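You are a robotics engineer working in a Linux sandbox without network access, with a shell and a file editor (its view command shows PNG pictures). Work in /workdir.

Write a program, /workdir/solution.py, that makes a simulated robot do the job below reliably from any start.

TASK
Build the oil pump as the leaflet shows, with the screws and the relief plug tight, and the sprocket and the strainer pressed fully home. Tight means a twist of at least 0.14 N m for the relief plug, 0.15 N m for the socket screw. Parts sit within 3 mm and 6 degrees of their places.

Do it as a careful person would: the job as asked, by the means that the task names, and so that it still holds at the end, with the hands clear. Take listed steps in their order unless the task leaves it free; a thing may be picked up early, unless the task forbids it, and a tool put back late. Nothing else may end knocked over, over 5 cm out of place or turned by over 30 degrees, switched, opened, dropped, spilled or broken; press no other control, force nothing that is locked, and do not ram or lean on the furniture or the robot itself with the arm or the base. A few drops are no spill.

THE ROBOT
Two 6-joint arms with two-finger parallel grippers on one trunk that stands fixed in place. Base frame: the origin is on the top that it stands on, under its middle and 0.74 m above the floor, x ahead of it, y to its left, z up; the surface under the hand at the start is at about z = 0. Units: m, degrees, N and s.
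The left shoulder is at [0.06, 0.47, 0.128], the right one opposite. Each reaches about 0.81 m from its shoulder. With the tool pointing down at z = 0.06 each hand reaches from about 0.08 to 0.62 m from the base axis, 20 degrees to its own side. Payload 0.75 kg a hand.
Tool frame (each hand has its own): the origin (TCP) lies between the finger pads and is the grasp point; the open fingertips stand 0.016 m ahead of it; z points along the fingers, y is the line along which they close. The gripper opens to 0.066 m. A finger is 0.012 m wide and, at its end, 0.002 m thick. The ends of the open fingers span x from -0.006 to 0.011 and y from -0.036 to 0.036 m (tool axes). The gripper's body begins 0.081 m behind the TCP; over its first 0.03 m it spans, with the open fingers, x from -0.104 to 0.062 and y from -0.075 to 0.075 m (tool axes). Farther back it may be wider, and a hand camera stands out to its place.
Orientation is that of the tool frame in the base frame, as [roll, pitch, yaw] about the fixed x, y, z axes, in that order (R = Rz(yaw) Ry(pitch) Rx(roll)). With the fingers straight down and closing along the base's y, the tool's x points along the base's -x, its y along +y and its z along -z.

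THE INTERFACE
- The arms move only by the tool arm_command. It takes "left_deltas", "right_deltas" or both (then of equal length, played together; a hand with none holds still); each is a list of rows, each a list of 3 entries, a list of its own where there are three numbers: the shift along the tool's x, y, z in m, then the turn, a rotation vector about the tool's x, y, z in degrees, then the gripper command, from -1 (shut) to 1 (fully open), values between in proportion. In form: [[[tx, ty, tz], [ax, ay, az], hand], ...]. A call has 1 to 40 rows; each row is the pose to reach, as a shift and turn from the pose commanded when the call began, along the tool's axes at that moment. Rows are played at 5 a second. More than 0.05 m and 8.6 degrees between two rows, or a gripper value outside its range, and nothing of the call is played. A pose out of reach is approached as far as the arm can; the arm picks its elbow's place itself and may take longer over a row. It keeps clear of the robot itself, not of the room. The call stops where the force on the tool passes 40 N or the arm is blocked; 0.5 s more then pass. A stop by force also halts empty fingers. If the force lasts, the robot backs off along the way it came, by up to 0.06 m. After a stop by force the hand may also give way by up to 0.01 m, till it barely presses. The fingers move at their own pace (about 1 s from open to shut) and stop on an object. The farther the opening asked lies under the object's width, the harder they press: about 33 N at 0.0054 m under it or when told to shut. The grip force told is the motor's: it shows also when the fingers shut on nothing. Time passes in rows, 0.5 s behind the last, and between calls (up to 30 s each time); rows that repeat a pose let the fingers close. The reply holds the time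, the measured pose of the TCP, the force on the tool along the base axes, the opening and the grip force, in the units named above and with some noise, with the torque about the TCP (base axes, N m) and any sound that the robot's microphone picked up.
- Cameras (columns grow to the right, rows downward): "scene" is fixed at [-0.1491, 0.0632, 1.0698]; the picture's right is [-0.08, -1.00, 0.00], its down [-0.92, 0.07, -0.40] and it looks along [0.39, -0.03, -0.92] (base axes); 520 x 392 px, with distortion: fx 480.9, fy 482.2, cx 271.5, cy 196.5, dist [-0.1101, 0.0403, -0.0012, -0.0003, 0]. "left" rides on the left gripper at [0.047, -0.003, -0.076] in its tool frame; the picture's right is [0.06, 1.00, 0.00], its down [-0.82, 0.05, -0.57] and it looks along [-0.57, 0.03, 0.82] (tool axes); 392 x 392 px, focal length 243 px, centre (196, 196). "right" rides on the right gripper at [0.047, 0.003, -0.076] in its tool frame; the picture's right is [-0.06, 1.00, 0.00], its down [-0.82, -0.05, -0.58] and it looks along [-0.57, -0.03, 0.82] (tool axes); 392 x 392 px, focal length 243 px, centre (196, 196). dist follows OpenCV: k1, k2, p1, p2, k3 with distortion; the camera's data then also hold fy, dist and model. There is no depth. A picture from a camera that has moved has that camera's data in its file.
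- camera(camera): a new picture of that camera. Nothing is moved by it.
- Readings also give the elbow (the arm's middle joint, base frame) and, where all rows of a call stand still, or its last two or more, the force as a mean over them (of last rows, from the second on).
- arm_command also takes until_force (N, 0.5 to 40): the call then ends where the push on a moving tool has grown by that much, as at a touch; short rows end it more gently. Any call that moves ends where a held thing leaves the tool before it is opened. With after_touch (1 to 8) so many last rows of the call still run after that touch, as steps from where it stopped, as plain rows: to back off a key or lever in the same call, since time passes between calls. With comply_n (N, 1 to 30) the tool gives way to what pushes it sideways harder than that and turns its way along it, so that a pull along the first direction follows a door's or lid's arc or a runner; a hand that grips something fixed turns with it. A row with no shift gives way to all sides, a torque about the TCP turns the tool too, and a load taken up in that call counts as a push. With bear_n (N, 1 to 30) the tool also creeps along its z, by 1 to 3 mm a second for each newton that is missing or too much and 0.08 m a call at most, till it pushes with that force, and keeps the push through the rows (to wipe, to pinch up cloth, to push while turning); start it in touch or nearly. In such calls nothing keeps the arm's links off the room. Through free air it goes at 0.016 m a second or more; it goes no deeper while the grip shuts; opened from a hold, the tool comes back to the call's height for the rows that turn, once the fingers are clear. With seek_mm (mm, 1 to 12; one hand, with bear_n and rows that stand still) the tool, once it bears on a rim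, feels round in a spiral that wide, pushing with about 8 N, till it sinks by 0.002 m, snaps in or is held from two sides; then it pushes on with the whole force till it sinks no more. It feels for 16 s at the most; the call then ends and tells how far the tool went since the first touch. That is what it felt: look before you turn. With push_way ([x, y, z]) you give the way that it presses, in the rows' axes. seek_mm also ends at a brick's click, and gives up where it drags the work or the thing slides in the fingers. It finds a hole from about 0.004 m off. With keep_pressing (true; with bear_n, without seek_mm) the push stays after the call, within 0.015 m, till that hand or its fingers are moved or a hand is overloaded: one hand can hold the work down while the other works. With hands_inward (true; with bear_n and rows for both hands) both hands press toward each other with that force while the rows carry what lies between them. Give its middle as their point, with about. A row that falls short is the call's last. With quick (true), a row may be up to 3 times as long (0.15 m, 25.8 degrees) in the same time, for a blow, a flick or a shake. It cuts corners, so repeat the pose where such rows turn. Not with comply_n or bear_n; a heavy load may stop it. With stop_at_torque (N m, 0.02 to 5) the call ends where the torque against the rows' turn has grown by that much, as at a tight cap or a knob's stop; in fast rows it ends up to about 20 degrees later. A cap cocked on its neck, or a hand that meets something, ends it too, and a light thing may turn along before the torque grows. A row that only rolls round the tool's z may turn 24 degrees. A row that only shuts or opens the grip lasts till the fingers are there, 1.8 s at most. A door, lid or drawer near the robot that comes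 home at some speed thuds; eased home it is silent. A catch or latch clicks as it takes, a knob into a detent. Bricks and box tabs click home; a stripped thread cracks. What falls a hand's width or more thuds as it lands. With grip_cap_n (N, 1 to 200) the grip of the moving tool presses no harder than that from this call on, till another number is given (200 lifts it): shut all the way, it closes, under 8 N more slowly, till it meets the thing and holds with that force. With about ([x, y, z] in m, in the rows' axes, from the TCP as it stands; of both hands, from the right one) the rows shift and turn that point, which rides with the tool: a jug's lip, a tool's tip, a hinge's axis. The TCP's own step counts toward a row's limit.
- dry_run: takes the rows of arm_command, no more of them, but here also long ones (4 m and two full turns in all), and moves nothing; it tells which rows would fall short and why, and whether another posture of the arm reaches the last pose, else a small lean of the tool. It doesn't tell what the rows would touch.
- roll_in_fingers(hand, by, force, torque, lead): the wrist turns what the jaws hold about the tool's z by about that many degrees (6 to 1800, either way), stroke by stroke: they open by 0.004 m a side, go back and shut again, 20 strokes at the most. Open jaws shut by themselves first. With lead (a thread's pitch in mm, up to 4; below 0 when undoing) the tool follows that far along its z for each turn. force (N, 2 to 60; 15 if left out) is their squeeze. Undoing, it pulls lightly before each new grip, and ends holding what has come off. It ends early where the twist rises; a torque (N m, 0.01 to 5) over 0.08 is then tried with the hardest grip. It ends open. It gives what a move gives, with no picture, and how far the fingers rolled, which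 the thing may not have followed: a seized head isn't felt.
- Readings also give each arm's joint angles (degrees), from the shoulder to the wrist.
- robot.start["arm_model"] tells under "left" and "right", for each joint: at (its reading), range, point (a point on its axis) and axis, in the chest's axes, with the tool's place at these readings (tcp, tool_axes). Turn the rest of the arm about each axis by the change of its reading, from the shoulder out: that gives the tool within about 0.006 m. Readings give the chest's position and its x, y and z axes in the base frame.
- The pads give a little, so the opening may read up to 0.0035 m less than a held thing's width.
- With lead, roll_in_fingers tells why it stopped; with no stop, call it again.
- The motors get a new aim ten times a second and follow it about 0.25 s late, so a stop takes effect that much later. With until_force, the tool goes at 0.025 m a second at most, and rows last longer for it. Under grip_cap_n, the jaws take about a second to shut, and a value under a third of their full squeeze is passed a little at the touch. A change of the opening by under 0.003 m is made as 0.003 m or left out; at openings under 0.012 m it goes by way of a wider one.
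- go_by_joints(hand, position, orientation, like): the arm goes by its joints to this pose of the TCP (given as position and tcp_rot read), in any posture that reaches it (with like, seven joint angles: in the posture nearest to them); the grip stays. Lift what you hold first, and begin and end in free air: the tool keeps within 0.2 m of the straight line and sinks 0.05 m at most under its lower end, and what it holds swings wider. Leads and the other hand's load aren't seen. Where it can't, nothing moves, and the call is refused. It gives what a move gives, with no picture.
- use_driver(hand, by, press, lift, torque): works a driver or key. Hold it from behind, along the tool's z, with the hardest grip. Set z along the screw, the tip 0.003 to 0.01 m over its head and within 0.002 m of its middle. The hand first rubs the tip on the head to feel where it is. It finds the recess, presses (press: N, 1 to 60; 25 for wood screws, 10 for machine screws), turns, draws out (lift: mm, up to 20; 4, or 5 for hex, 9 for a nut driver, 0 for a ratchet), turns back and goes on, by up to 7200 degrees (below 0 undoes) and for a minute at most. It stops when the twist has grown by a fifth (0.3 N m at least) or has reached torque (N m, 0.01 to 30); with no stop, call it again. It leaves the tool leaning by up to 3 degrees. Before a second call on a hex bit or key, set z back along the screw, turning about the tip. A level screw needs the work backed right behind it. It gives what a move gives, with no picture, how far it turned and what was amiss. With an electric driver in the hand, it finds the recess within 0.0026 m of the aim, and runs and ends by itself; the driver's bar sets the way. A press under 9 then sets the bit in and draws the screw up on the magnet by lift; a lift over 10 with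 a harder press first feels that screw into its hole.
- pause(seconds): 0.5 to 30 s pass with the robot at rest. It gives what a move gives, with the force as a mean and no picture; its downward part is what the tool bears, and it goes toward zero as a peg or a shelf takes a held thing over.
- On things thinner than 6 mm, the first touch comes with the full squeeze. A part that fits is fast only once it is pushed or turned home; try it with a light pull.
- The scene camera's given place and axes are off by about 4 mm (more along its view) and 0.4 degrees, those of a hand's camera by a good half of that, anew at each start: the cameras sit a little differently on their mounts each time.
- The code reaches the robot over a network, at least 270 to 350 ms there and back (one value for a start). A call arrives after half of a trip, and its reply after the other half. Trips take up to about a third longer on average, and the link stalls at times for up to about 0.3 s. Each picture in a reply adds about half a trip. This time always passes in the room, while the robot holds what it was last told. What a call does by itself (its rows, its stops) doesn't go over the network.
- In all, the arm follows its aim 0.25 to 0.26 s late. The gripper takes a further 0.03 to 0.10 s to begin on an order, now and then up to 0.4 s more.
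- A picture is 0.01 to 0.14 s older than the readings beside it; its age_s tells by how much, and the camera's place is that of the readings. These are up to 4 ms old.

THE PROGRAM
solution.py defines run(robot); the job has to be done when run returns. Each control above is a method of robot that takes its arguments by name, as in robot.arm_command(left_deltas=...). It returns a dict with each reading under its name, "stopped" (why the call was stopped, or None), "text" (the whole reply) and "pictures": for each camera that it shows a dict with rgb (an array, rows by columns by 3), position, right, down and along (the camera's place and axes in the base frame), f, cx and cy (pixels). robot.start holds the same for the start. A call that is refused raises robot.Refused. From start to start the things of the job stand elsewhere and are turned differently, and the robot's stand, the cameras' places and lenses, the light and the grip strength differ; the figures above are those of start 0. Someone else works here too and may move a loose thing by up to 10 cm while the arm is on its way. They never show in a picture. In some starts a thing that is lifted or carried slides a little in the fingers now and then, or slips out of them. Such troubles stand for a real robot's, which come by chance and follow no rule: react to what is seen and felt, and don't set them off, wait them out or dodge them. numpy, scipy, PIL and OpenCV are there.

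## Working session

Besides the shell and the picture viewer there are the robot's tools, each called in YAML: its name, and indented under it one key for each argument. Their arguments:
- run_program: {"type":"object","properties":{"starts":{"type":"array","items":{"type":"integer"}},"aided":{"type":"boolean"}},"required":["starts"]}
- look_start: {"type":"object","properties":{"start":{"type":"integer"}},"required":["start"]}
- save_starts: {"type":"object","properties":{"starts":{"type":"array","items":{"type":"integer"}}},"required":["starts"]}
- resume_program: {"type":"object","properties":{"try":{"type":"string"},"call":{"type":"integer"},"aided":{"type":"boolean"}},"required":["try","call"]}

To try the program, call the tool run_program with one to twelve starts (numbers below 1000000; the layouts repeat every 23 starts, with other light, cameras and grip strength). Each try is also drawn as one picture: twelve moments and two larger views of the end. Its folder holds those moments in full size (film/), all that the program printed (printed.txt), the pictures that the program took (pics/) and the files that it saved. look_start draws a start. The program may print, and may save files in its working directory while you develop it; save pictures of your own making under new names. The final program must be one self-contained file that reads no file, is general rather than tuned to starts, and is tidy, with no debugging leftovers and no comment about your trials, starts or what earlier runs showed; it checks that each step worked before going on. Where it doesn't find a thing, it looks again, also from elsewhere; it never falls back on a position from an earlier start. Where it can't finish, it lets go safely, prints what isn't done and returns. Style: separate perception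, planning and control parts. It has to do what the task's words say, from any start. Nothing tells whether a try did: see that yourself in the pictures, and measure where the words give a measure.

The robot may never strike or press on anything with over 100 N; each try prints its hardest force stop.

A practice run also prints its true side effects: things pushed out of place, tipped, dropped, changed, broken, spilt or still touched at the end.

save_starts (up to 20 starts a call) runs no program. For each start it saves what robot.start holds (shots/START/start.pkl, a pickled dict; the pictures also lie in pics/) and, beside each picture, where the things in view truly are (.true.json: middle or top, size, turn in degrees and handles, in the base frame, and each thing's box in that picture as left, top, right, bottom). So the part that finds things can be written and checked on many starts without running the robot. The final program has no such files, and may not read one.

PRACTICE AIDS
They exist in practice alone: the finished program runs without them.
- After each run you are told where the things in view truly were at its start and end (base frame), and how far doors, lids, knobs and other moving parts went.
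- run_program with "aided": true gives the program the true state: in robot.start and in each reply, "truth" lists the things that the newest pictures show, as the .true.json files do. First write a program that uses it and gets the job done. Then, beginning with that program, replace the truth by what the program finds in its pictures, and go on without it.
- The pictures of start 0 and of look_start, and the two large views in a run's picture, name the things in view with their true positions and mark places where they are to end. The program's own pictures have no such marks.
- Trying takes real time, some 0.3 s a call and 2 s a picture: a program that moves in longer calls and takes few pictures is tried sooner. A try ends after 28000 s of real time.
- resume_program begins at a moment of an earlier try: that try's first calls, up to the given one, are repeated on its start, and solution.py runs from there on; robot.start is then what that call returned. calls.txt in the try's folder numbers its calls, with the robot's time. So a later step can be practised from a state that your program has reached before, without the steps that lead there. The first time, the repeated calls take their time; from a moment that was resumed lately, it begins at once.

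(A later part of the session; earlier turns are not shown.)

```bash
cd /workdir; cat src/80_hand.py
```

```text
# ---------------------------------------------------------------------------------------------------------
# Control: what one hand can do
# ---------------------------------------------------------------------------------------------------------

class Hand:
    """One arm with its camera, and the part that it holds."""

    def __init__(self, robot, side, bench):
        self.arm, self.bench, self.side = Arm(robot, side), bench, side
        self.eye, self.planner = Eye(robot, self.arm), Planner(self.arm, bench)
        self.held = self.grasp = self.plan = None

    def look(self, *loose, without=None):
        """Finds where the hand truly is, and where the given things are."""
        self.check_hold()
        view, bench = self.eye.shoot(), self.bench
        things = [t for t in bench.landmarks() if t not in loose and t is not without] + list(loose)
        blockers = [bench.key] + [p for p in bench.standing() if p not in things]
        if self.held:
            blockers.append(Thing("held", self.held.shape, self.arm.tool() @ self.grasp))
        before = self.arm.tool()  #DEV
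        fit = self.eye.fix(view, things, loose, blockers)
        dev_look(self, fit, before, things, loose)  #DEV
        return view, fit

    def grips(self, width):
        return abs(self.arm.opening - width) < 4

    def check_hold(self):
        if self.held and not self.grips(self.plan.width):
            raise Trouble(f"the {self.held.name} has slipped out of the fingers")

    def travel(self, goal, opening=None):
        if opening:
            self.arm.asked_opening = min(opening, Arm.FULL_OPENING)
        load = apply(self.grasp, self.held.shape.corners()[::3]) if self.held else np.zeros((0, 3))
        self.arm.follow(*self.planner.route(goal, load))

    def go_to_see(self, point, distance, turn=0, yaw=None):
        """Brings the camera before a point, facing along a yaw or turned from the arm; tells whether there is a way to."""
        yaw = self.planner.bearing_of(point) + turn if yaw is None else yaw
        viewpoint = self.planner.view(point, self.eye.mount, distance, yaw)
        if viewpoint is not None:
            self.travel(viewpoint, Arm.FULL_OPENING)
        return viewpoint is not None

    def rise(self, height, stride=12.0, free=True):
        self.arm.move(shifted(self.arm.tool(), UP * height), stride, free)

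    def back_off(self):
        """Gets clear after a trouble, and notes a part that is gone from the fingers."""
        arm, part = self.arm, self.held
        arm.relax()
        if not (part and self.grips(self.plan.width)) and arm.asked_opening == 0:
            arm.grip(arm.opening + 8)
        tool = arm.tool()
        way_up = [joints for z, joints in self.planner.column(tool, arm.joints) if z < min(tool[2, 3] + 90, 200)]
        if part and arm.asked_opening:
            self.lose()
        if way_up[1:]:
            arm.follow(way_up[1:], stride=8.0, free=False)

    def lose(self):
        """Notes where a part that has left the fingers is to be expected."""
        part, bench = self.held, self.bench
        self.let_go(LOST)
        foot = apply(inverse(bench.place_of(part, part.mouths[0])), part.pose[:3, 3])
        if np.hypot(*foot[:2]) < (6 if part.lead else 2) and foot[2] < 0:
            self.note_placed(part)
        else:
            part.pose = flat_pose(*apply(part.pose, part.middle)[:2])

    # Finding parts

    def scan(self, part, view, around, reach=Sweep.REACH):
        """Searches a view for an upright part near a place, and notes the others that show; tells whether it is there."""
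        bench, camera, area = self.bench, self.eye.camera()[0], around[:2] + np.outer((-1, 1), (reach, reach))
        seen = False
        for other in bench.loose():
            found = spot(view, camera, other.shape, area, other.symmetry, bench.fixtures(), 3)
            dev_scan(other, found, other is part)  #DEV
            if found and found[0][0] > (0.45 if other is part else 0.65):
                other.pose = nearest_look_alike(found[0][1], other.pose, other.symmetry)
                seen |= other is part
        return seen

    def hunt(self, part, view, around):
        """Searches a view for a part that may lie any way, and looks closely at what may be it; tells whether it is."""
        search, before = Search(self.bench, part), part.pose
        search.add(view, self.eye.camera()[0])
        rough = [T for score, T in search.poses_near(around, Sweep.REACH, 2.2)
                 if score > 0.4 and part.sweep.failures_at(apply(T, part.middle)) < 2]
        middles = np.array([apply(T, part.middle) for T in rough]).reshape(-1, 3)
        for index in best_apart(middles, -np.arange(len(middles)), 25, 2):
            search, part.pose = Search(self.bench, part), rough[index]
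            for turn in (-50, 50, 0):
                if self.go_to_see(middles[index], 150, turn + 25 * part.sweep.failures_at(middles[index])):
                    search.add(self.look()[0], self.eye.camera()[0])
            found = search.poses_near(middles[index], 24, 1.5, leaning=True) if len(search.plain_views) > 1 else []
            if found: dev_hunt(self, part, search, (0, rough[index]), *found[0])  #DEV
            if found and found[0][0] > 0.55:
                part.pose, part.where = search.right_way_round(found[0][1]), ASTRAY
                return True
            part.sweep.dead_ends.append(middles[index])
        part.pose = before
        return False

    def refine(self, part):
        """Looks again at an upright part that is about to be taken; tells whether it is still there."""
        part.information = information_of([4, 4, 0.2, 0.1, 0.1, 3])
        fit = self.look(part)[1]
        if fit and fit.share(part) > 0.4:
            part.pose = fit.pose_of(part)
        return fit and fit.share(part) > 0.4

    # Taking parts and putting them down

    @staticmethod
    def overhang(T, part, tool):
        """How far a part at this pose reaches up over the fingertips."""
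        return apply(T, part.shape.corners())[:, 2].max() - apply(tool, FINGERTIP)[2]

    def pick(self, part, plan):
        """Takes a part as planned; gives False if it isn't where it was."""
        arm, planned, hold = self.arm, part.pose, plan.hold
        over = self.overhang(part.pose, part, part.pose @ hold)
        self.travel(shifted(part.pose @ hold, UP * (over + 40)), plan.width + plan.spare)
        fixes = []
        if part.where != LOOSE:
            fixes.append(self.look()[1])
        elif not self.scan(part, self.look()[0], part.pose[:3, 3], 110) or np.abs(difference(part.pose, planned)).max() > 12:
            return False
        arm.move(shifted(part.pose @ hold, UP * (over + 4)))
        if part.where not in (LOOSE, ASTRAY) or tilt_of(part.pose) > 3:
            fixes.append(self.look()[1])
        elif not self.refine(part) and part.where == LOOSE:
            return False
        if part.where == SEATED and not any(fixes):
            raise Trouble(f"the tray of the {part.name} doesn't show")
        if arm.line_up(shifted(part.pose @ hold, UP * over), FINGERTIP, (1, 7), 2.0, 2.0) > 4:
            raise Trouble(f"the fingers don't get over the {part.name}")
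        arm.move(shifted(part.pose @ hold, UP * 0.3), 6.0, free=part.where != ASTRAY)
        if arm.line_up(part.pose @ hold, FINGERTIP, (-0.7, 0.9 if plan.turn is not None else 2.5), 0.7, 1.0, 5) > 3:
            raise Trouble(f"the fingers don't get round the {part.name}")
        self.close_on(part, plan)
        return True

    def close_on(self, part, plan):
        """Shuts the fingers on a part and lifts it clear."""
        arm = self.arm
        before = inverse(arm.tool()) @ part.pose  #DEV
        arm.grip(0, grip_cap_n=part.squeeze)
        log("  gripped", part.name, arm.opening, "moved", difference(inverse(arm.tool()) @ part.pose, before))  #DEV
        if not self.grips(plan.width):
            raise Trouble(f"the fingers have missed the {part.name}")
        self.grasp = inverse(arm.tool()) @ part.pose
        self.grasp[1, 3] -= apply(self.grasp, apply(plan.hold, FINGERTIP))[1]
        depth = part.mouths[0] - part.pose[2, 3] if part.where == STUCK else 0
        self.held, self.plan, part.where, part.sweep = part, plan, HELD, None
        arm.relax()
        self.expect_new_load()
        self.rise(16 + max(depth - 10, 0), 5.0, free=False)
        self.rise(25)
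        dev_lifted(self)  #DEV

    def expect_new_load(self):
        self.arm.friction.expect_change(0.1)
        self.arm.calibration.expect_change()

    def let_go(self, where):
        part, self.held = self.held, None
        part.pose, part.where = self.arm.tool() @ self.grasp, where
        self.expect_new_load()

    def release(self, where, spare):
        """Opens the fingers and rises clear of the part."""
        part = self.held
        self.check_hold()
        self.let_go(where)
        self.arm.grip(self.arm.opening + spare)
        self.rise(self.overhang(part.pose, part, self.arm.tool()) + 30, 8.0)

    def put_down(self):
        """Sets the held part down on a free spot of the bench."""
        part, arm, tilt = self.held, self.arm, self.plan.tilt
        cost, tool = self.planner.free_spot(part, self.grasp, self.plan.width, tilt)
        if not np.isfinite(cost):
            raise Trouble(f"there is no room to put the {part.name} down")
        self.travel(shifted(tool, UP * 25))
        self.look()
        arm.move(shifted(tool, UP * 7), 6.0)
        arm.line_up(tool, FINGERTIP, (5, 9), 2.0, 2.0, 3)
        arm.press_on(shifted(tool, -2 * UP), 1, apply(self.grasp, part.middle))
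        dev_down(self, tool)  #DEV
        arm.ease()
        self.release(LOST if part.seat or tilt % 180 else LOOSE, SPARE_OPENING)
        part.pose = flat_pose(*apply(part.pose, part.middle)[:2], 0, yaw_of(part.pose))

    # Fitting a held part

    def check_grasp(self, view, large_only=False):
        """Refines the part's place in the fingers; a large part shows also whether it has slid down in them."""
        part, options = self.held, []
        to_hold = lever(self.grasp[:3, :3] @ part.hold)
        information = to_hold.T @ information_of([0.6, 0.15, 0.4, 0.5, 0.7, 3.0 if part.period else 0.3]) @ to_hold
        for slide in (0, 2.5, 5, 7.5):
            thing = Thing(part.name, part.shape, self.grasp @ pose(-slide * UP))
            thing.information = information
            fit = Fit(view, self.eye.mount, [thing], None, [thing]).run((5, 4, 3, 2, 2) if slide else (8, 6, 4, 3, 2, 2))
            if not slide or fit.count() > 45:
                options.append((fit.count() - (6 + 2 * slide if slide else 0), fit, thing))
        _, fit, thing = max(options, key=lambda option: option[0])
        dev_grasp(self, fit, thing)  #DEV
        if fit.share() > 0.45 and fit.count() > (45 if large_only else 12):
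            self.grasp = fit.pose_of(thing)

    def depth_under(self, height):
        return height - apply(inverse(self.bench.body.pose), (self.arm.tool() @ self.grasp)[:3, 3])[2]

    def tool_for(self, height):
        return self.bench.place_of(self.held, height, self.plan.turn) @ inverse(self.grasp)

    def insert(self):
        """Carries the held part to its place, brings it in and lets go."""
        part = self.held
        self.arm.sounds.clear()
        self.travel(self.tool_for(part.mouths[0] + 25))
        self.check_grasp(self.look()[0])
        for mouth in part.mouths:
            self.enter(mouth)
        self.lower()
        self.release(PLACED, 7)
        self.note_placed(part)

    def note_placed(self, part):
        turn = self.bench.turn_of(part.pose)
        part.pose, part.where = self.bench.place_of(part, part.let_go if part.lead else part.home, turn), PLACED

    def enter(self, mouth):
        """Brings the part's foot in at a mouth: past the chamfer if that is the shaft's, just onto it if a thread's."""
        arm, part = self.arm, self.held
        depth = 4.2 if mouth == SHAFT_TOP else 2.2
        for attempt in range(4):
            if mouth == part.mouths[0] or attempt:
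                arm.move(self.tool_for(mouth + 3), 6.0, free=not attempt)
            else:
                arm.sink(self.tool_for(mouth + 3))
            view = self.look()[0]
            if mouth == part.mouths[0]:
                self.check_grasp(view, large_only=True)  # the hole's rim would pass for the foot of a small part
            if self.depth_under(mouth) < -12:
                break
            foot = apply(self.grasp, (*part.hold[:2], 0))
            for _ in range(3):
                if arm.line_up(self.tool_for(mouth), foot, (1.2, 4), 0.35, 0.5 if part.period else 3.0) < 1.1:
                    break
            at_thread = mouth - part.let_go < depth
            arm.dip(foot, (3.0 if at_thread else max(5.5, depth + 2.5)) - self.depth_under(mouth))
            dev_depth(self, "dipped", mouth)  #DEV
            if at_thread:
                return
            if abs(self.depth_under(mouth) - 0.3) > 0.9 and self.depth_under(mouth) < depth:
                arm.dip(foot, max(7.0, depth + 4) - self.depth_under(mouth))
                dev_depth(self, "dipped again", mouth)  #DEV
            if self.depth_under(mouth) >= depth:
                return
            arm.bear(6, seek=3)
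            dev_depth(self, "sought", mouth)  #DEV
            aside = (apply(arm.tool(), foot) - apply(self.tool_for(mouth), foot))[:2]
            if self.depth_under(mouth) >= 4.2 and np.hypot(*aside) < 5.5:
                return
            if part.hold[2] > part.width:  # a slender part may have swung in the fingers and is to be taken afresh
                self.plan = replace(self.plan, turn=None)
                break
        raise Trouble(f"the {part.name} doesn't go in")

    def lower(self):
        """Takes a part that has entered down to where it is let go; a thread is set on with a light push."""
        arm, part = self.arm, self.held
        target, foot = self.tool_for(part.let_go), self.grasp[:3, 3]
        arm.sink(target)
        dev_depth(self, "lowered", part.let_go)  #DEV
        for force in (4, 8, 13, 18, 22) if part.push else (4, 8):
            if -self.depth_under(part.let_go) < (0.3 if part.push or part.lead else 1.5) or arm.has_heard("snap"):
                break
            arm.press_on(target, force, foot)
            dev_depth(self, f"pressed {force}", part.let_go)  #DEV
        arm.ease()
        if self.depth_under(part.mouths[-1] - 3 if part.push else part.let_go + 7.5) < 0:
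            raise Trouble(f"the {part.name} sticks")

    # Checking a part in its place

    def measure(self, part):
        """How much higher than expected a part shows in its place, or None if it doesn't show; notes its turn."""
        view, bench, fits = self.look(without=part)[0], self.bench, []
        camera, others = self.eye.camera()[0], [t for t in bench.landmarks() if t is not part]
        for rise in np.arange(0, part.mouths[0] + 3 - part.pose[2, 3], 4):
            thing = Thing(part.name, part.shape, shifted(part.pose, UP * rise), (0.3, 0.3, 2.0, 0.3, 0.3, 4.0))
            fit = Fit(view, camera, [thing], None, [thing], others).run((5, 3, 2, 2))
            fits.append((fit.count() / max(fit.expected[part.name], 25), fit.pose_of(thing)))
        share, seen = max(fits, key=lambda item: item[0])
        log("  measured", part.name, [(round(s, 2), round(float(T[2, 3] - part.pose[2, 3]), 1)) for s, T in fits][:8], truth_of(part, seen))  #DEV
        if share < 0.45:
            return None
        part.pose = flat_pose(*part.pose[:3, 3], yaw_of(seen))
        return seen[2, 3] - part.pose[2, 3]

    def measure_from_round_about(self, part):
        """Measures a part from other sides, till it shows."""
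        point = apply(part.pose, UP * part.height)
        for turn in (0, 60, -60):
            if self.go_to_see(point, 140, turn):
                if (rise := self.measure(part)) is not None:
                    return rise
        return None

    def press_home(self, part, rise):
        """Presses a part that stands too high by about the rise; gives how far above their end the fingertips stay."""
        arm, (opening, height) = self.arm, part.pressed_at
        point = apply(self.bench.place_of(part, height, self.bench.turn_of(part.pose)), (*part.hold[:2], 0))
        tool = self.planner.upright_over(point, opening, part)
        rise = max(part.home + part.height + rise - height, 0)
        self.travel(shifted(tool, UP * (rise + 30)))
        arm.grip(opening, grip_cap_n=200)
        self.look(without=part)
        arm.move(shifted(tool, UP * (rise + 8)), 6.0)
        arm.line_up(shifted(tool, UP * rise), FINGERTIP, (5, 9), 0.6, 3.0, 5)
        arm.sounds.clear()
        for force in (6, 14, 22, 27, 31, 35) if part.push else (5,):
            arm.press_on(tool, force, FINGERTIP)
            log("  tips", force, difference(arm.tool(), tool), "F", arm.force, arm.has_heard("snap"))  #DEV
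            left = arm.tool()[2, 3] - tool[2, 3]
            if arm.has_heard("snap") or left < (part.leeway if force >= part.push else -3):
                break
        arm.ease()
        arm.move(shifted(tool, UP * (rise + 30)), 8.0)
        return left


class Turner:
    """Runs a threaded part down and tightens it with the fingers of one hand."""

    def __init__(self, hand, part, spare=4.5):
        self.hand, self.arm, self.bench, self.part = hand, hand.arm, hand.bench, part
        self.opening = part.width * (1.16 if part.grasp_period else 1) + spare
        self.first, self.room = hand.planner.stroke(part, self.grip_point(part.home), self.opening)

    def grip_point(self, height):
        return self.bench.place_of(self.part, max(height, self.part.home) + self.part.turned_at)[:3, 3]

    def stroke(self):
        """The tool's pose at the start of a stroke, with the fingers on flats if there are any, and its angle."""
        part, period = self.part, self.part.grasp_period
        start = pose(self.grip_point(part.pose[2, 3] - 0.5) + FINGERTIP, self.first[:3, :3])
        if not period:
            return start, self.room
        ahead = (yaw_of(start @ pose(R=pointing_down(0))) + 90 - yaw_of(part.pose) + 5) % period - 5
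        return start @ flat_pose(0, 0, 0, ahead), (self.room - ahead) // period * period

    def come_down(self, start, over=13.0):
        """Goes up clear of the head, turns back there, and comes down round it."""
        hand, arm = self.hand, self.arm
        arm.grip(self.opening)
        if arm.tool()[2, 3] < start[2, 3] + over - 3:
            hand.rise(start[2, 3] + over + 1 - arm.tool()[2, 3], 6.0, free=False)
        arm.follow([hand.planner.joints_at(shifted(start, UP * over))])
        hand.look()
        arm.move(start, 6.0)

    def take_head(self, start, afresh):
        for _ in range(3):
            if afresh:
                self.come_down(start)
            if self.arm.line_up(start, FINGERTIP, (-0.5, 0.5), 0.7, 3.0, 5) < 2:
                self.arm.grip(0, grip_cap_n=200)
                if self.hand.grips(self.part.width):
                    return
            afresh = True
        raise Trouble(f"the fingers don't get hold of the {self.part.name}")

    def hover(self):
        self.hand.travel(shifted(self.stroke()[0], UP * 45), self.opening)

    def straighten(self, crosswise):
        """Pinches the head and rocks it under a light push, so that a part that leans finds its thread.

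        Tells whether the head is there.
        """
        hand, arm, part, pivot = self.hand, self.arm, self.part, pose(FINGERTIP + 11 * UP)
        turn, rise = min((part.grasp_period or 90) * crosswise, self.room), UP * (part.let_go - part.pose[2, 3])
        tool = shifted(self.stroke()[0] @ flat_pose(0, 0, 0, turn), rise - 5 * UP)
        self.hover()
        self.come_down(tool, 19)
        arm.grip(0, grip_cap_n=15)
        if there := hand.grips(part.width):
            part.pose = shifted(part.pose, rise)
            with contextlib.suppress(Trouble):  # a head that is held by its edge may leave the fingers
                for lean in (0, 7, 15, 5, -5, -15, -6, 0):
                    arm.press(shifted(tool @ pivot @ pose(R=rotation((0, lean, 0))) @ inverse(pivot), -UP), 2, FINGERTIP)
                    log("  rocked", lean, arm.opening, truth_of(part, part.pose))  #DEV
                arm.ease()
        arm.grip(self.opening)
        hand.rise(45)
        return there

    def wind_up(self, room):
        """Turns on in small steps till the part is well over tight; gives the twist that it has borne."""
        arm, twists, best, gripped = self.arm, [0.0], 0.0, self.arm.tool()
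        for _ in range(int(min(room, 70) / 4.5)):
            walked = np.linalg.norm(difference(arm.tool(), gripped)[:2])
            if best > self.part.tight + 0.1 or walked > 4 or not arm.roll(4.5):
                break
            twists.append(arm.twist)
            best = max(best, np.mean(twists[-2:]))
        log("     wound", np.array(twists[1:]), "open", arm.opening, "walked", (inverse(arm.tool()) @ gripped)[:3, 3])  #DEV
        arm.relax()
        return best

    def run(self):
        """Gives the twist that the part is tightened with."""
        hand, arm, part, twists = self.hand, self.arm, self.part, [0.0]
        self.hover()
        hand.look()
        seated, afresh = part.pose[2, 3] <= part.home, True
        for _ in range(int(360 * ((part.pose[2, 3] - part.home) / part.lead + 3) / max(self.room - 60, 60)) + 6):
            start, span = self.stroke()
            self.take_head(start @ flat_pose(-2 * (seated and not part.grasp_period), 0), afresh)
            before = arm.joints @ arm.chain.clockwise
            if seated:
                twists.append(self.wind_up(span))
                seated, afresh = max(twists) > 0.12, True
            else:
                seated = afresh = not arm.roll(span, stop_at_torque=0.1)
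            turned = arm.joints @ arm.chain.clockwise - before
            height = max(part.pose[2, 3] - turned / 360 * part.lead, part.home)
            part.pose = self.bench.place_of(part, height, self.bench.turn_of(part.pose) - turned)
            log("  stroke", turned, "open", arm.opening, "twist", arm.twist, "z", height)  #DEV
            arm.grip(self.opening)
            if max(twists) > part.tight + 0.1 - 0.012 * np.sum(np.array(twists) > 0.12) or len(twists) > 6:
                break
            if not afresh:
                arm.roll(-turned)
                log("  back", arm.twist)  #DEV
        hand.rise(45)
        return max(twists)
```

```bash
cd /workdir; cat src/58_planner.py src/60_chain.py
```

```text
# ---------------------------------------------------------------------------------------------------------
# Planning: grasps and routes that keep clear of everything
# ---------------------------------------------------------------------------------------------------------

SPARE_OPENING = 14.0


@dataclass
class Plan:
    """How to hold a part, and either its turn against the body as it is fitted or its tilt as it is set down."""

    cost: float
    hold: np.ndarray = None
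    width: float = 0.0
    spare: float = SPARE_OPENING
    turn: float = None
    tilt: float = 0.0

    def __lt__(self, other):
        return self.cost < other.cost


class Planner:
    """Chooses how one arm holds things and which way it goes."""

    PITCHES = (0, -14, 14, -24, 24, -33, 33)

    def __init__(self, arm, bench):
        self.arm, self.bench = arm, bench

    def room(self, *without):
        return Room([t for t in self.bench.obstacles() if t not in without])

    def beside_shoulder(self, radius, bearing, height):
        """An upright pose at a bearing from the shoulder, counted outward from straight ahead."""
        shoulder = self.arm.chain.points[1]
        bearing *= np.sign(shoulder[1])
        return pose(shoulder * (1, 1, 0) + radius * heading(bearing) + UP * height, pointing_down(bearing))

    def outward_to(self, point):
        return (point - self.arm.chain.points[1]) * (1, 1, 0)

    def bearing_of(self, point):
        outward = self.outward_to(point)
        return np.degrees(np.arctan2(outward[1], outward[0]))

    def joints_at(self, tool):
        """Joint readings for a true pose."""
        joints = self.arm.chain.reach(tool, ease=0)
        joints = None if joints is None else self.arm.calibration.joints_for(tool, joints)
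        if joints is None or not self.arm.chain.allows(joints, 1):
            raise Trouble(f"the {self.arm.side} arm can't reach")
        return joints

    def cost(self, room, tool, points, rise=50.0, margin=1.5):
        """How awkward it is to come down to this pose from so high over it; infinite if it can't be done."""
        joints = self.arm.chain.reach(tool)
        if joints is None or abs(joints[5]) > 160 or self.arm.chain.reach(shifted(tool, UP * rise)) is None:
            return np.inf
        gaps = room.gaps(apply(tool, points), margin + 0.1 * (16 - points[:, 2]).clip(0, 110))
        if tool[2, 2] > -0.93:
            gaps = np.r_[gaps, room.gaps(self.arm.chain.forearm(joints), np.full(5, 50.0)) - 0.45]
        if gaps.min() < 0.3:
            return np.inf
        stretch, bent = max(0, 55 - joints[2]) / 25, max(0, 45 - joints[4]) / 15
        return 4 * np.sum(np.maximum(0, 1.6 - gaps) ** 2) + stretch ** 2 + bent ** 2 + (joints[5] / 200) ** 4

    def best(self, room, tools, opening, rise=50.0):
        """The cost and the index of the least awkward of these poses."""
        points = gripper_points(opening)
        costs = [self.cost(room, tool, points, rise) for tool in tools]
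        return min(costs), int(np.argmin(costs))

    def distrust(self, part, hold):
        """A cost for holds like those that have failed with this arm."""
        return sum(3.0 for side, failed in part.failed_holds
                   if side == self.arm.side and np.linalg.norm(difference(hold, failed)[3:]) < 20)

    @staticmethod
    def holds(point, pitch, period=0):
        """Poses of the tool all round a part's axis, leaning from it by the pitch, with the fingertips at a point."""
        axes = [pointing_down(yaw, pitch) for yaw in np.arange(90, 450, period or 15)]
        return [pose(point - R @ FINGERTIP, R) for R in axes]

    def fitting(self, part):
        """The best plan for taking an upright part straight to its place."""
        room, bench, plans = self.room(part), self.bench, [Plan(np.inf)]
        fitting, height = bench.fitting_turn(part), max(part.let_go, BODY_TOP + 2 - part.hold[2])
        points = gripper_points(part.width + SPARE_OPENING)
        for pitch in self.PITCHES:
            leaning = (abs(pitch) / 14) ** 2 * (4 if part.push else 1) + (pitch > 0)
            if leaning > min(plans).cost:
                break
            holds = self.holds(part.hold, pitch, part.grasp_period)
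            picks = np.array([self.cost(room, part.pose @ hold, points) + self.distrust(part, hold) for hold in holds])
            allowed = (k for k in np.argsort(picks)
                       if np.isfinite(picks[k]) and self.arm.admits(part.pose @ holds[k], part.width + SPARE_OPENING))
            for index in itertools.islice(allowed, 2 if part.period else 1):
                turns = fitting + np.arange(0, 360, part.period or 15)
                tools = [bench.place_of(part, height, turn) @ holds[index] for turn in turns]
                cost, best = self.best(room, tools, part.width + 6, part.mouths[0] + 25 - height)
                cost += self.unsteadiness(shifted(tools[best], UP * (part.mouths[0] - height)))
                plans.append(Plan(leaning + picks[index] + cost, holds[index], part.width, turn=turns[best]))
        return min(plans)

    def unsteadiness(self, tool):
        """A cost for a nearly straight elbow, with which the arm can't be moved finely."""
        joints = self.arm.chain.reach(tool, ease=0)
        return np.inf if joints is None else (max(0, 43 - joints[2]) / 4) ** 2

    def kinds_of_hold(self, part):
        """Sets of holds with their width and cost, one for each lean against the part's axis.

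        An upright part may also be held off its middle, away from the arm's foot, and one that lies by its ends.
        """
        if tilt_of(part.pose) < 30:
            aside = part.hold + 0.14 * part.width * unit(self.outward_to(part.pose[:3, 3])) @ part.pose[:3, :3]
            period = part.grasp_period if part.grasp_period > 30 else 10
            return ([(self.holds(part.hold, pitch, part.grasp_period), part.width, 0) for pitch in self.PITCHES + (-45, 45)]
                    + [(self.holds(aside, pitch, period), 0.93 * part.width, 10) for pitch in (-33, -45)])
        kinds = [(self.holds(waist, pitch), part.width, 5 * rank)
                 for rank, waist in enumerate(part.waists) for pitch in range(-169, 181, 13)]
        if part.height < 50:
            kinds.append(([hold @ flat_pose(0, 0, 0, turn) for hold in self.holds(part.middle, 90) for turn in (90, -90)],
                          part.height, 0))
        return [([hold @ pose(UP * depth) for hold in holds for depth in (5, 3, 1)], *rest) for holds, *rest in kinds]

    def picks(self, part):
        """The best plan of each kind for taking a part as it lies; the fingertips may graze what it lies on."""
        room, level = self.room(part), 0.4 if tilt_of(part.pose) < 30 else 0.2
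        cramped = np.linalg.norm(self.outward_to(part.pose[:3, 3])) < 160
        for holds, width, least in self.kinds_of_hold(part):
            plans = [Plan(np.inf)]
            for spare, risk in ((SPARE_OPENING, least), (6, least + 3)):
                points = gripper_points(width + spare)
                for hold in holds if cramped or min(plans).cost > risk + 3 else ():
                    tool = shifted(part.pose @ hold, UP * 1.5)
                    if tool[2, 2] < -0.55 and abs(tool[2, 1]) < level:
                        shallow = 0.2 * (apply(tool, FINGERTIP) - apply(part.pose, apply(hold, FINGERTIP) * UP))[2] + 1
                        cost = risk + 2 * (1 + tool[2, 2]) + min(max(shallow, 0), 1.5) + self.distrust(part, hold)
                        plans.append(Plan(cost + self.cost(room, tool, points, margin=0.6), hold, width, spare))
            allowed = (plan for plan in sorted(plans)[:8]
                       if np.isfinite(plan.cost) and self.arm.admits(part.pose @ plan.hold, width + plan.spare))
            yield from itertools.islice(allowed, 1)

    def rescue(self, part):
        """The best plan for setting a part down on a free spot: upright if that can be done, else so that it can next."""
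        picks, tilt, plans = sorted(self.picks(part)), tilt_of(part.pose), [Plan(np.inf)]
        settled = tilt < 30 or np.abs(np.array(part.rests) - tilt).min() < 3
        goals = [(0, 0.0), (180, 0.0)][:1 + part.reversible] if settled else []
        for goal, detour in goals + [(rest, 12.0) for rest in part.rests[1:2] if rest < 180]:
            for pick in picks:
                if pick.cost + detour < min(plans).cost:
                    cost = self.free_spot(part, inverse(pick.hold), pick.width, goal)[0]
                    plans.append(replace(pick, cost=pick.cost + detour + cost, tilt=goal))
        return min(plans)

    def free_spots(self, room, radius):
        """Points of the bench within easy reach with so much room round them."""
        ring = np.c_[np.vstack([arc(0, 0, r, count=24) for r in (0, radius / 2, radius)]), np.full(72, 2.5)]
        spots = [self.beside_shoulder(*place, 0)[:3, 3] for place in itertools.product((230, 290, 350), range(-105, 1, 15))]
        return [spot_at for spot_at in spots if room.gaps(spot_at + ring, np.ones(72)).min() > 1]

    def free_spot(self, part, grasp, width, tilt):
        """The cost and the tool's pose for setting a held part down on the bench, at a tilt, clear of everything."""
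        room, options, points = self.room(part), [(np.inf, None)], gripper_points(width + SPARE_OPENING)
        across = grasp[int(abs(grasp[1, 2]) < 0.7)]
        spin = flat_pose(0, 0, 0, 90 - np.degrees(np.arctan2(across[1], across[0])))
        rests = [resting(part.shape, lean, turn) @ spin for lean in {tilt, -tilt % 360} for turn in range(0, 360, 30)]
        rests = [rest for rest in rests if (rest @ inverse(grasp))[2, 2] < -0.55]
        rightings = [inverse(spin) @ hold for hold in self.holds(part.waists[0], 52)[6::12]] if tilt % 180 else []
        if not rests:
            return options[0]
        for spot_at in self.free_spots(room, 35 + np.abs(apply(rests[0], part.shape.corners())[:, :2]).max()):
            away = np.linalg.norm(spot_at - self.bench.body.pose[:3, 3]) / 150
            for rest in (shifted(rest, spot_at + 2 * UP) for rest in rests):
                cost = away + self.cost(room, rest @ inverse(grasp), points, margin=0.6)
                if rightings and np.isfinite(cost):
                    cost += min(self.cost(room, rest @ hold, points, margin=0.6) for hold in rightings)
                options.append((cost, shifted(rest, -2 * UP) @ inverse(grasp)))
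        return min(options, key=lambda option: option[0])

    def upright_over(self, point, opening, *without):
        """The least awkward pose with the fingertips straight down at a point."""
        tools = [pose(point + FINGERTIP, pointing_down(yaw)) for yaw in range(0, 360, 15)]
        return tools[self.best(self.room(*without), tools, opening)[1]]

    def stroke(self, part, point, opening):
        """The upright pose from which the wrist can turn farthest round a part, and how far that is."""
        chain, room, points = self.arm.chain, self.room(part), gripper_points(opening)
        uprights = (pose(point + FINGERTIP, pointing_down(yaw)) for yaw in (0, 120))
        middle = next((T for T in uprights if chain.reach(T) is not None), None)
        if middle is None:
            raise Trouble(f"the {self.arm.side} arm can't reach the {part.name}")
        angles = np.arange(-165, 166, 5) - chain.reach(middle) @ chain.clockwise
        tools = [middle @ flat_pose(0, 0, 0, angle) for angle in angles]
        margins = 0.8 + 0.0003 * (16 - points[:, 2]).clip(0, 130) ** 2
        free = [room.gaps(apply(tool, points), margins).min() > 1 for tool in tools]
        log("    stroke", "".join(".#"[not f] for f in free))  #DEV
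        runs = [list(run) for is_free, run in itertools.groupby(range(len(free)), free.__getitem__) if is_free]
        longest = max(runs, key=len, default=[0])
        return tools[longest[0]], angles[longest[-1]] - angles[longest[0]]

    def view(self, point, mount, distance, yaw):
        """A pose from which the camera shows a point from this distance, facing about the given way."""
        room, points, options = self.room(), gripper_points(Arm.FULL_OPENING), []
        turns = (0, 20, -20, 40, -40, 65, -65, 90, -90, 120, -120, 150, -150)
        for turn, pitch in itertools.product(turns, (0, 12, -12, 24, -24, -36)):
            axes = pointing_down(yaw + turn, pitch)
            camera = pose(R=axes) @ mount
            tool = pose(point - unit(camera[:3, :3] @ (0, -0.15, 1)) * distance - camera[:3, 3], axes)
            options.append((self.cost(room, tool, points, 10, 25) + (turn / 40) ** 2 + (pitch / 20) ** 2, tool))
        cost, tool = min(options, key=lambda option: option[0])
        return tool if np.isfinite(cost) else None

    def column(self, tool, joints):
        """Heights and joint readings straight up from a true pose, as far as the arm reaches."""
        column = [(tool[2, 3], joints)]
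        for height in np.arange(tool[2, 3] + 22, 300, 22):
            joints = self.arm.calibration.joints_for(shifted(tool, UP * (height - tool[2, 3])), joints)
            if joints is None or joints[2] < 28 or not self.arm.chain.allows(joints):
                break
            column.append((height, joints))
        return column

    def drawn_in(self, joints, radius, level):
        """The joint readings with the tool no farther out from the shoulder than the radius, and at least so high."""
        chain = self.arm.chain
        tool = chain.place(joints)[0]
        outward = self.outward_to(tool[:3, 3])
        shift = unit(outward) * min(0, radius - np.linalg.norm(outward)) + UP * max(0, level - tool[2, 3])
        near = chain.solve(shifted(tool, shift), joints)
        return joints if near is None or not chain.allows(near) else near

    def route(self, goal, load):
        """Legs of joint readings to a true pose: up, across and down, with the points of a load in the tool's frame."""
        arm, room, last, options = self.arm, self.room(), self.joints_at(goal), []
        points = np.vstack([gripper_points(arm.FULL_OPENING)[::3], load])
        columns = self.column(arm.tool(), arm.joints), self.column(goal, last)
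        for level, radius in itertools.product((0, 110, 150, 190, 230, 280), (None, 400, 300)):
            rising, sinking = ([q for k, (z, q) in enumerate(column) if k == 0 or z < level + 11] for column in columns)
            across = [self.drawn_in(q[-1], radius, level) for q in (rising, sinking) if radius] + sinking[-1:]
            options.append((self.least_gap(room, rising[-1:] + across, points), [rising[1:], across, sinking[-2::-1]]))
            if options[-1][0] >= 1:
                break
        gap, legs = max(options, key=lambda option: option[0])
        log("    route", len(options), round(gap, 2))  #DEV
        if gap < 0.3:
            raise Trouble(f"the {arm.side} arm finds no free way")
        return [leg for leg in legs if leg]

    def least_gap(self, room, path, points):
        """The least gap on a way through the joints, in multiples of what is wanted."""
        least, chain = np.inf, self.arm.chain
        margins = np.r_[np.where(points[:, 2] > -60, 16.0, 22.0), [55.0] * 5]
        for here, there in zip(path, path[1:]):
            for joints in np.linspace(here, there, int(np.abs((there - here) * (1, 1, 1, 0.4, 0.5, 0.3)).max() / 2.5) + 2):
                gripper = apply(self.arm.calibration.predict(joints)[0], points)
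                least = min(least, room.gaps(np.vstack([gripper, chain.forearm(joints)]), margins, 20).min())
        return least


# ---------------------------------------------------------------------------------------------------------
# Control: the arm's kinematics, and what the cameras teach about its errors
# ---------------------------------------------------------------------------------------------------------

class Chain:
    """The six joints of one arm, from the model that the robot tells."""

    JOINTS = [0, 1, 3, 4, 5, 6]

    def __init__(self, model, chest):
        self.at = np.array(model["at"], float)[self.JOINTS]
        self.limits = np.array(model["range"], float)[self.JOINTS]
        self.points = apply(chest, np.array(model["point"])[self.JOINTS] * 1000)
        self.axes = unit(np.array(model["axis"], float)[self.JOINTS]) @ chest[:3, :3].T
        self.tool = chest @ pose(np.array(model["tcp"]) * 1000, nearest_rotation(np.array(model["tool_axes"]).T))
        self.clockwise = np.eye(6)[5] * np.sign(self.axes[5] @ self.tool[:3, 2])

    def place(self, joints):
        """The tool's pose, and a point and the axis of each joint."""
        T, points, axes = np.eye(4), [], []
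        for point, axis, turn in zip(self.points, self.axes, joints - self.at):
            points.append(apply(T, point))
            axes.append(T[:3, :3] @ axis)
            R = rotation(axis * turn)
            T = T @ pose(point - R @ point, R)
        return T @ self.tool, np.array(points), np.array(axes)

    def forearm(self, joints):
        pivots = self.place(joints)[1]
        return np.linspace(pivots[2], pivots[4], 5)

    def jacobian(self, joints):
        tool, points, axes = self.place(joints)
        return np.vstack([np.radians(np.cross(axes, tool[:3, 3] - points)).T, axes.T])

    def solve(self, target, joints):
        """Joint angles near the given ones for a tool pose, or None if it is out of reach."""
        for _ in range(40):
            miss = difference(target, self.place(joints)[0])
            if np.abs(miss).max() < 0.002:
                return joints
            J = self.jacobian(joints)
            step = np.linalg.solve(J.T @ J + 1e-4 * np.eye(6), J.T @ miss)
            joints = joints + step * min(1.0, 20 / np.abs(step).max())
        return None

    def reach(self, target, ease=1.0):
        """Joint angles with the elbow up for a tool pose, or None if it isn't reached with that much ease."""
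        wrist = apply(target @ inverse(self.tool), self.points[4]) - self.points[1]
        span = np.linalg.norm(self.points[2] - self.points[1]) + np.linalg.norm(self.points[4] - self.points[2])
        if np.linalg.norm(wrist) > (0.99 - 0.025 * ease) * span:
            return None
        bearing = np.degrees(np.arctan2(wrist[1], wrist[0]))
        joints = np.array([bearing * np.sign(self.axes[0, 2]), 0.0, 90.0, 0.0, 90.0, 0.0])
        seed = self.place(joints)[0]
        joints += self.clockwise * yaw_of(inverse(seed) @ target)
        joints = self.solve(target, joints)
        if joints is None:
            return None
        joints[5] = wrapped(joints[5])
        wrist_is_easy = abs(joints[3]) < 95 - 10 * ease and joints[4] > 12 + 8 * ease
        return joints if wrist_is_easy and self.allows(joints, 1 + 6 * ease) else None

    def allows(self, joints, margin=3):
        return ((joints > self.limits[:, 0] + margin) & (joints < self.limits[:, 1] - margin)).all()

    def gravity_loads(self, joints):
        """The turning effect of the arm's own weight on each joint, in rough N m."""
        tool, points, axes = self.place(joints)
        masses = ((1, (points[1] + points[2]) / 2, 0.8), (2, points[3], 0.7), (4, apply(tool, (-10, 0, -105)), 0.7))
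        loads = np.zeros(6)
        for last, centre, mass in masses:
            loads[:last + 1] -= 0.0098 * mass * (np.cross(centre - points, UP) * axes).sum(1)[:last + 1]
        return loads
```

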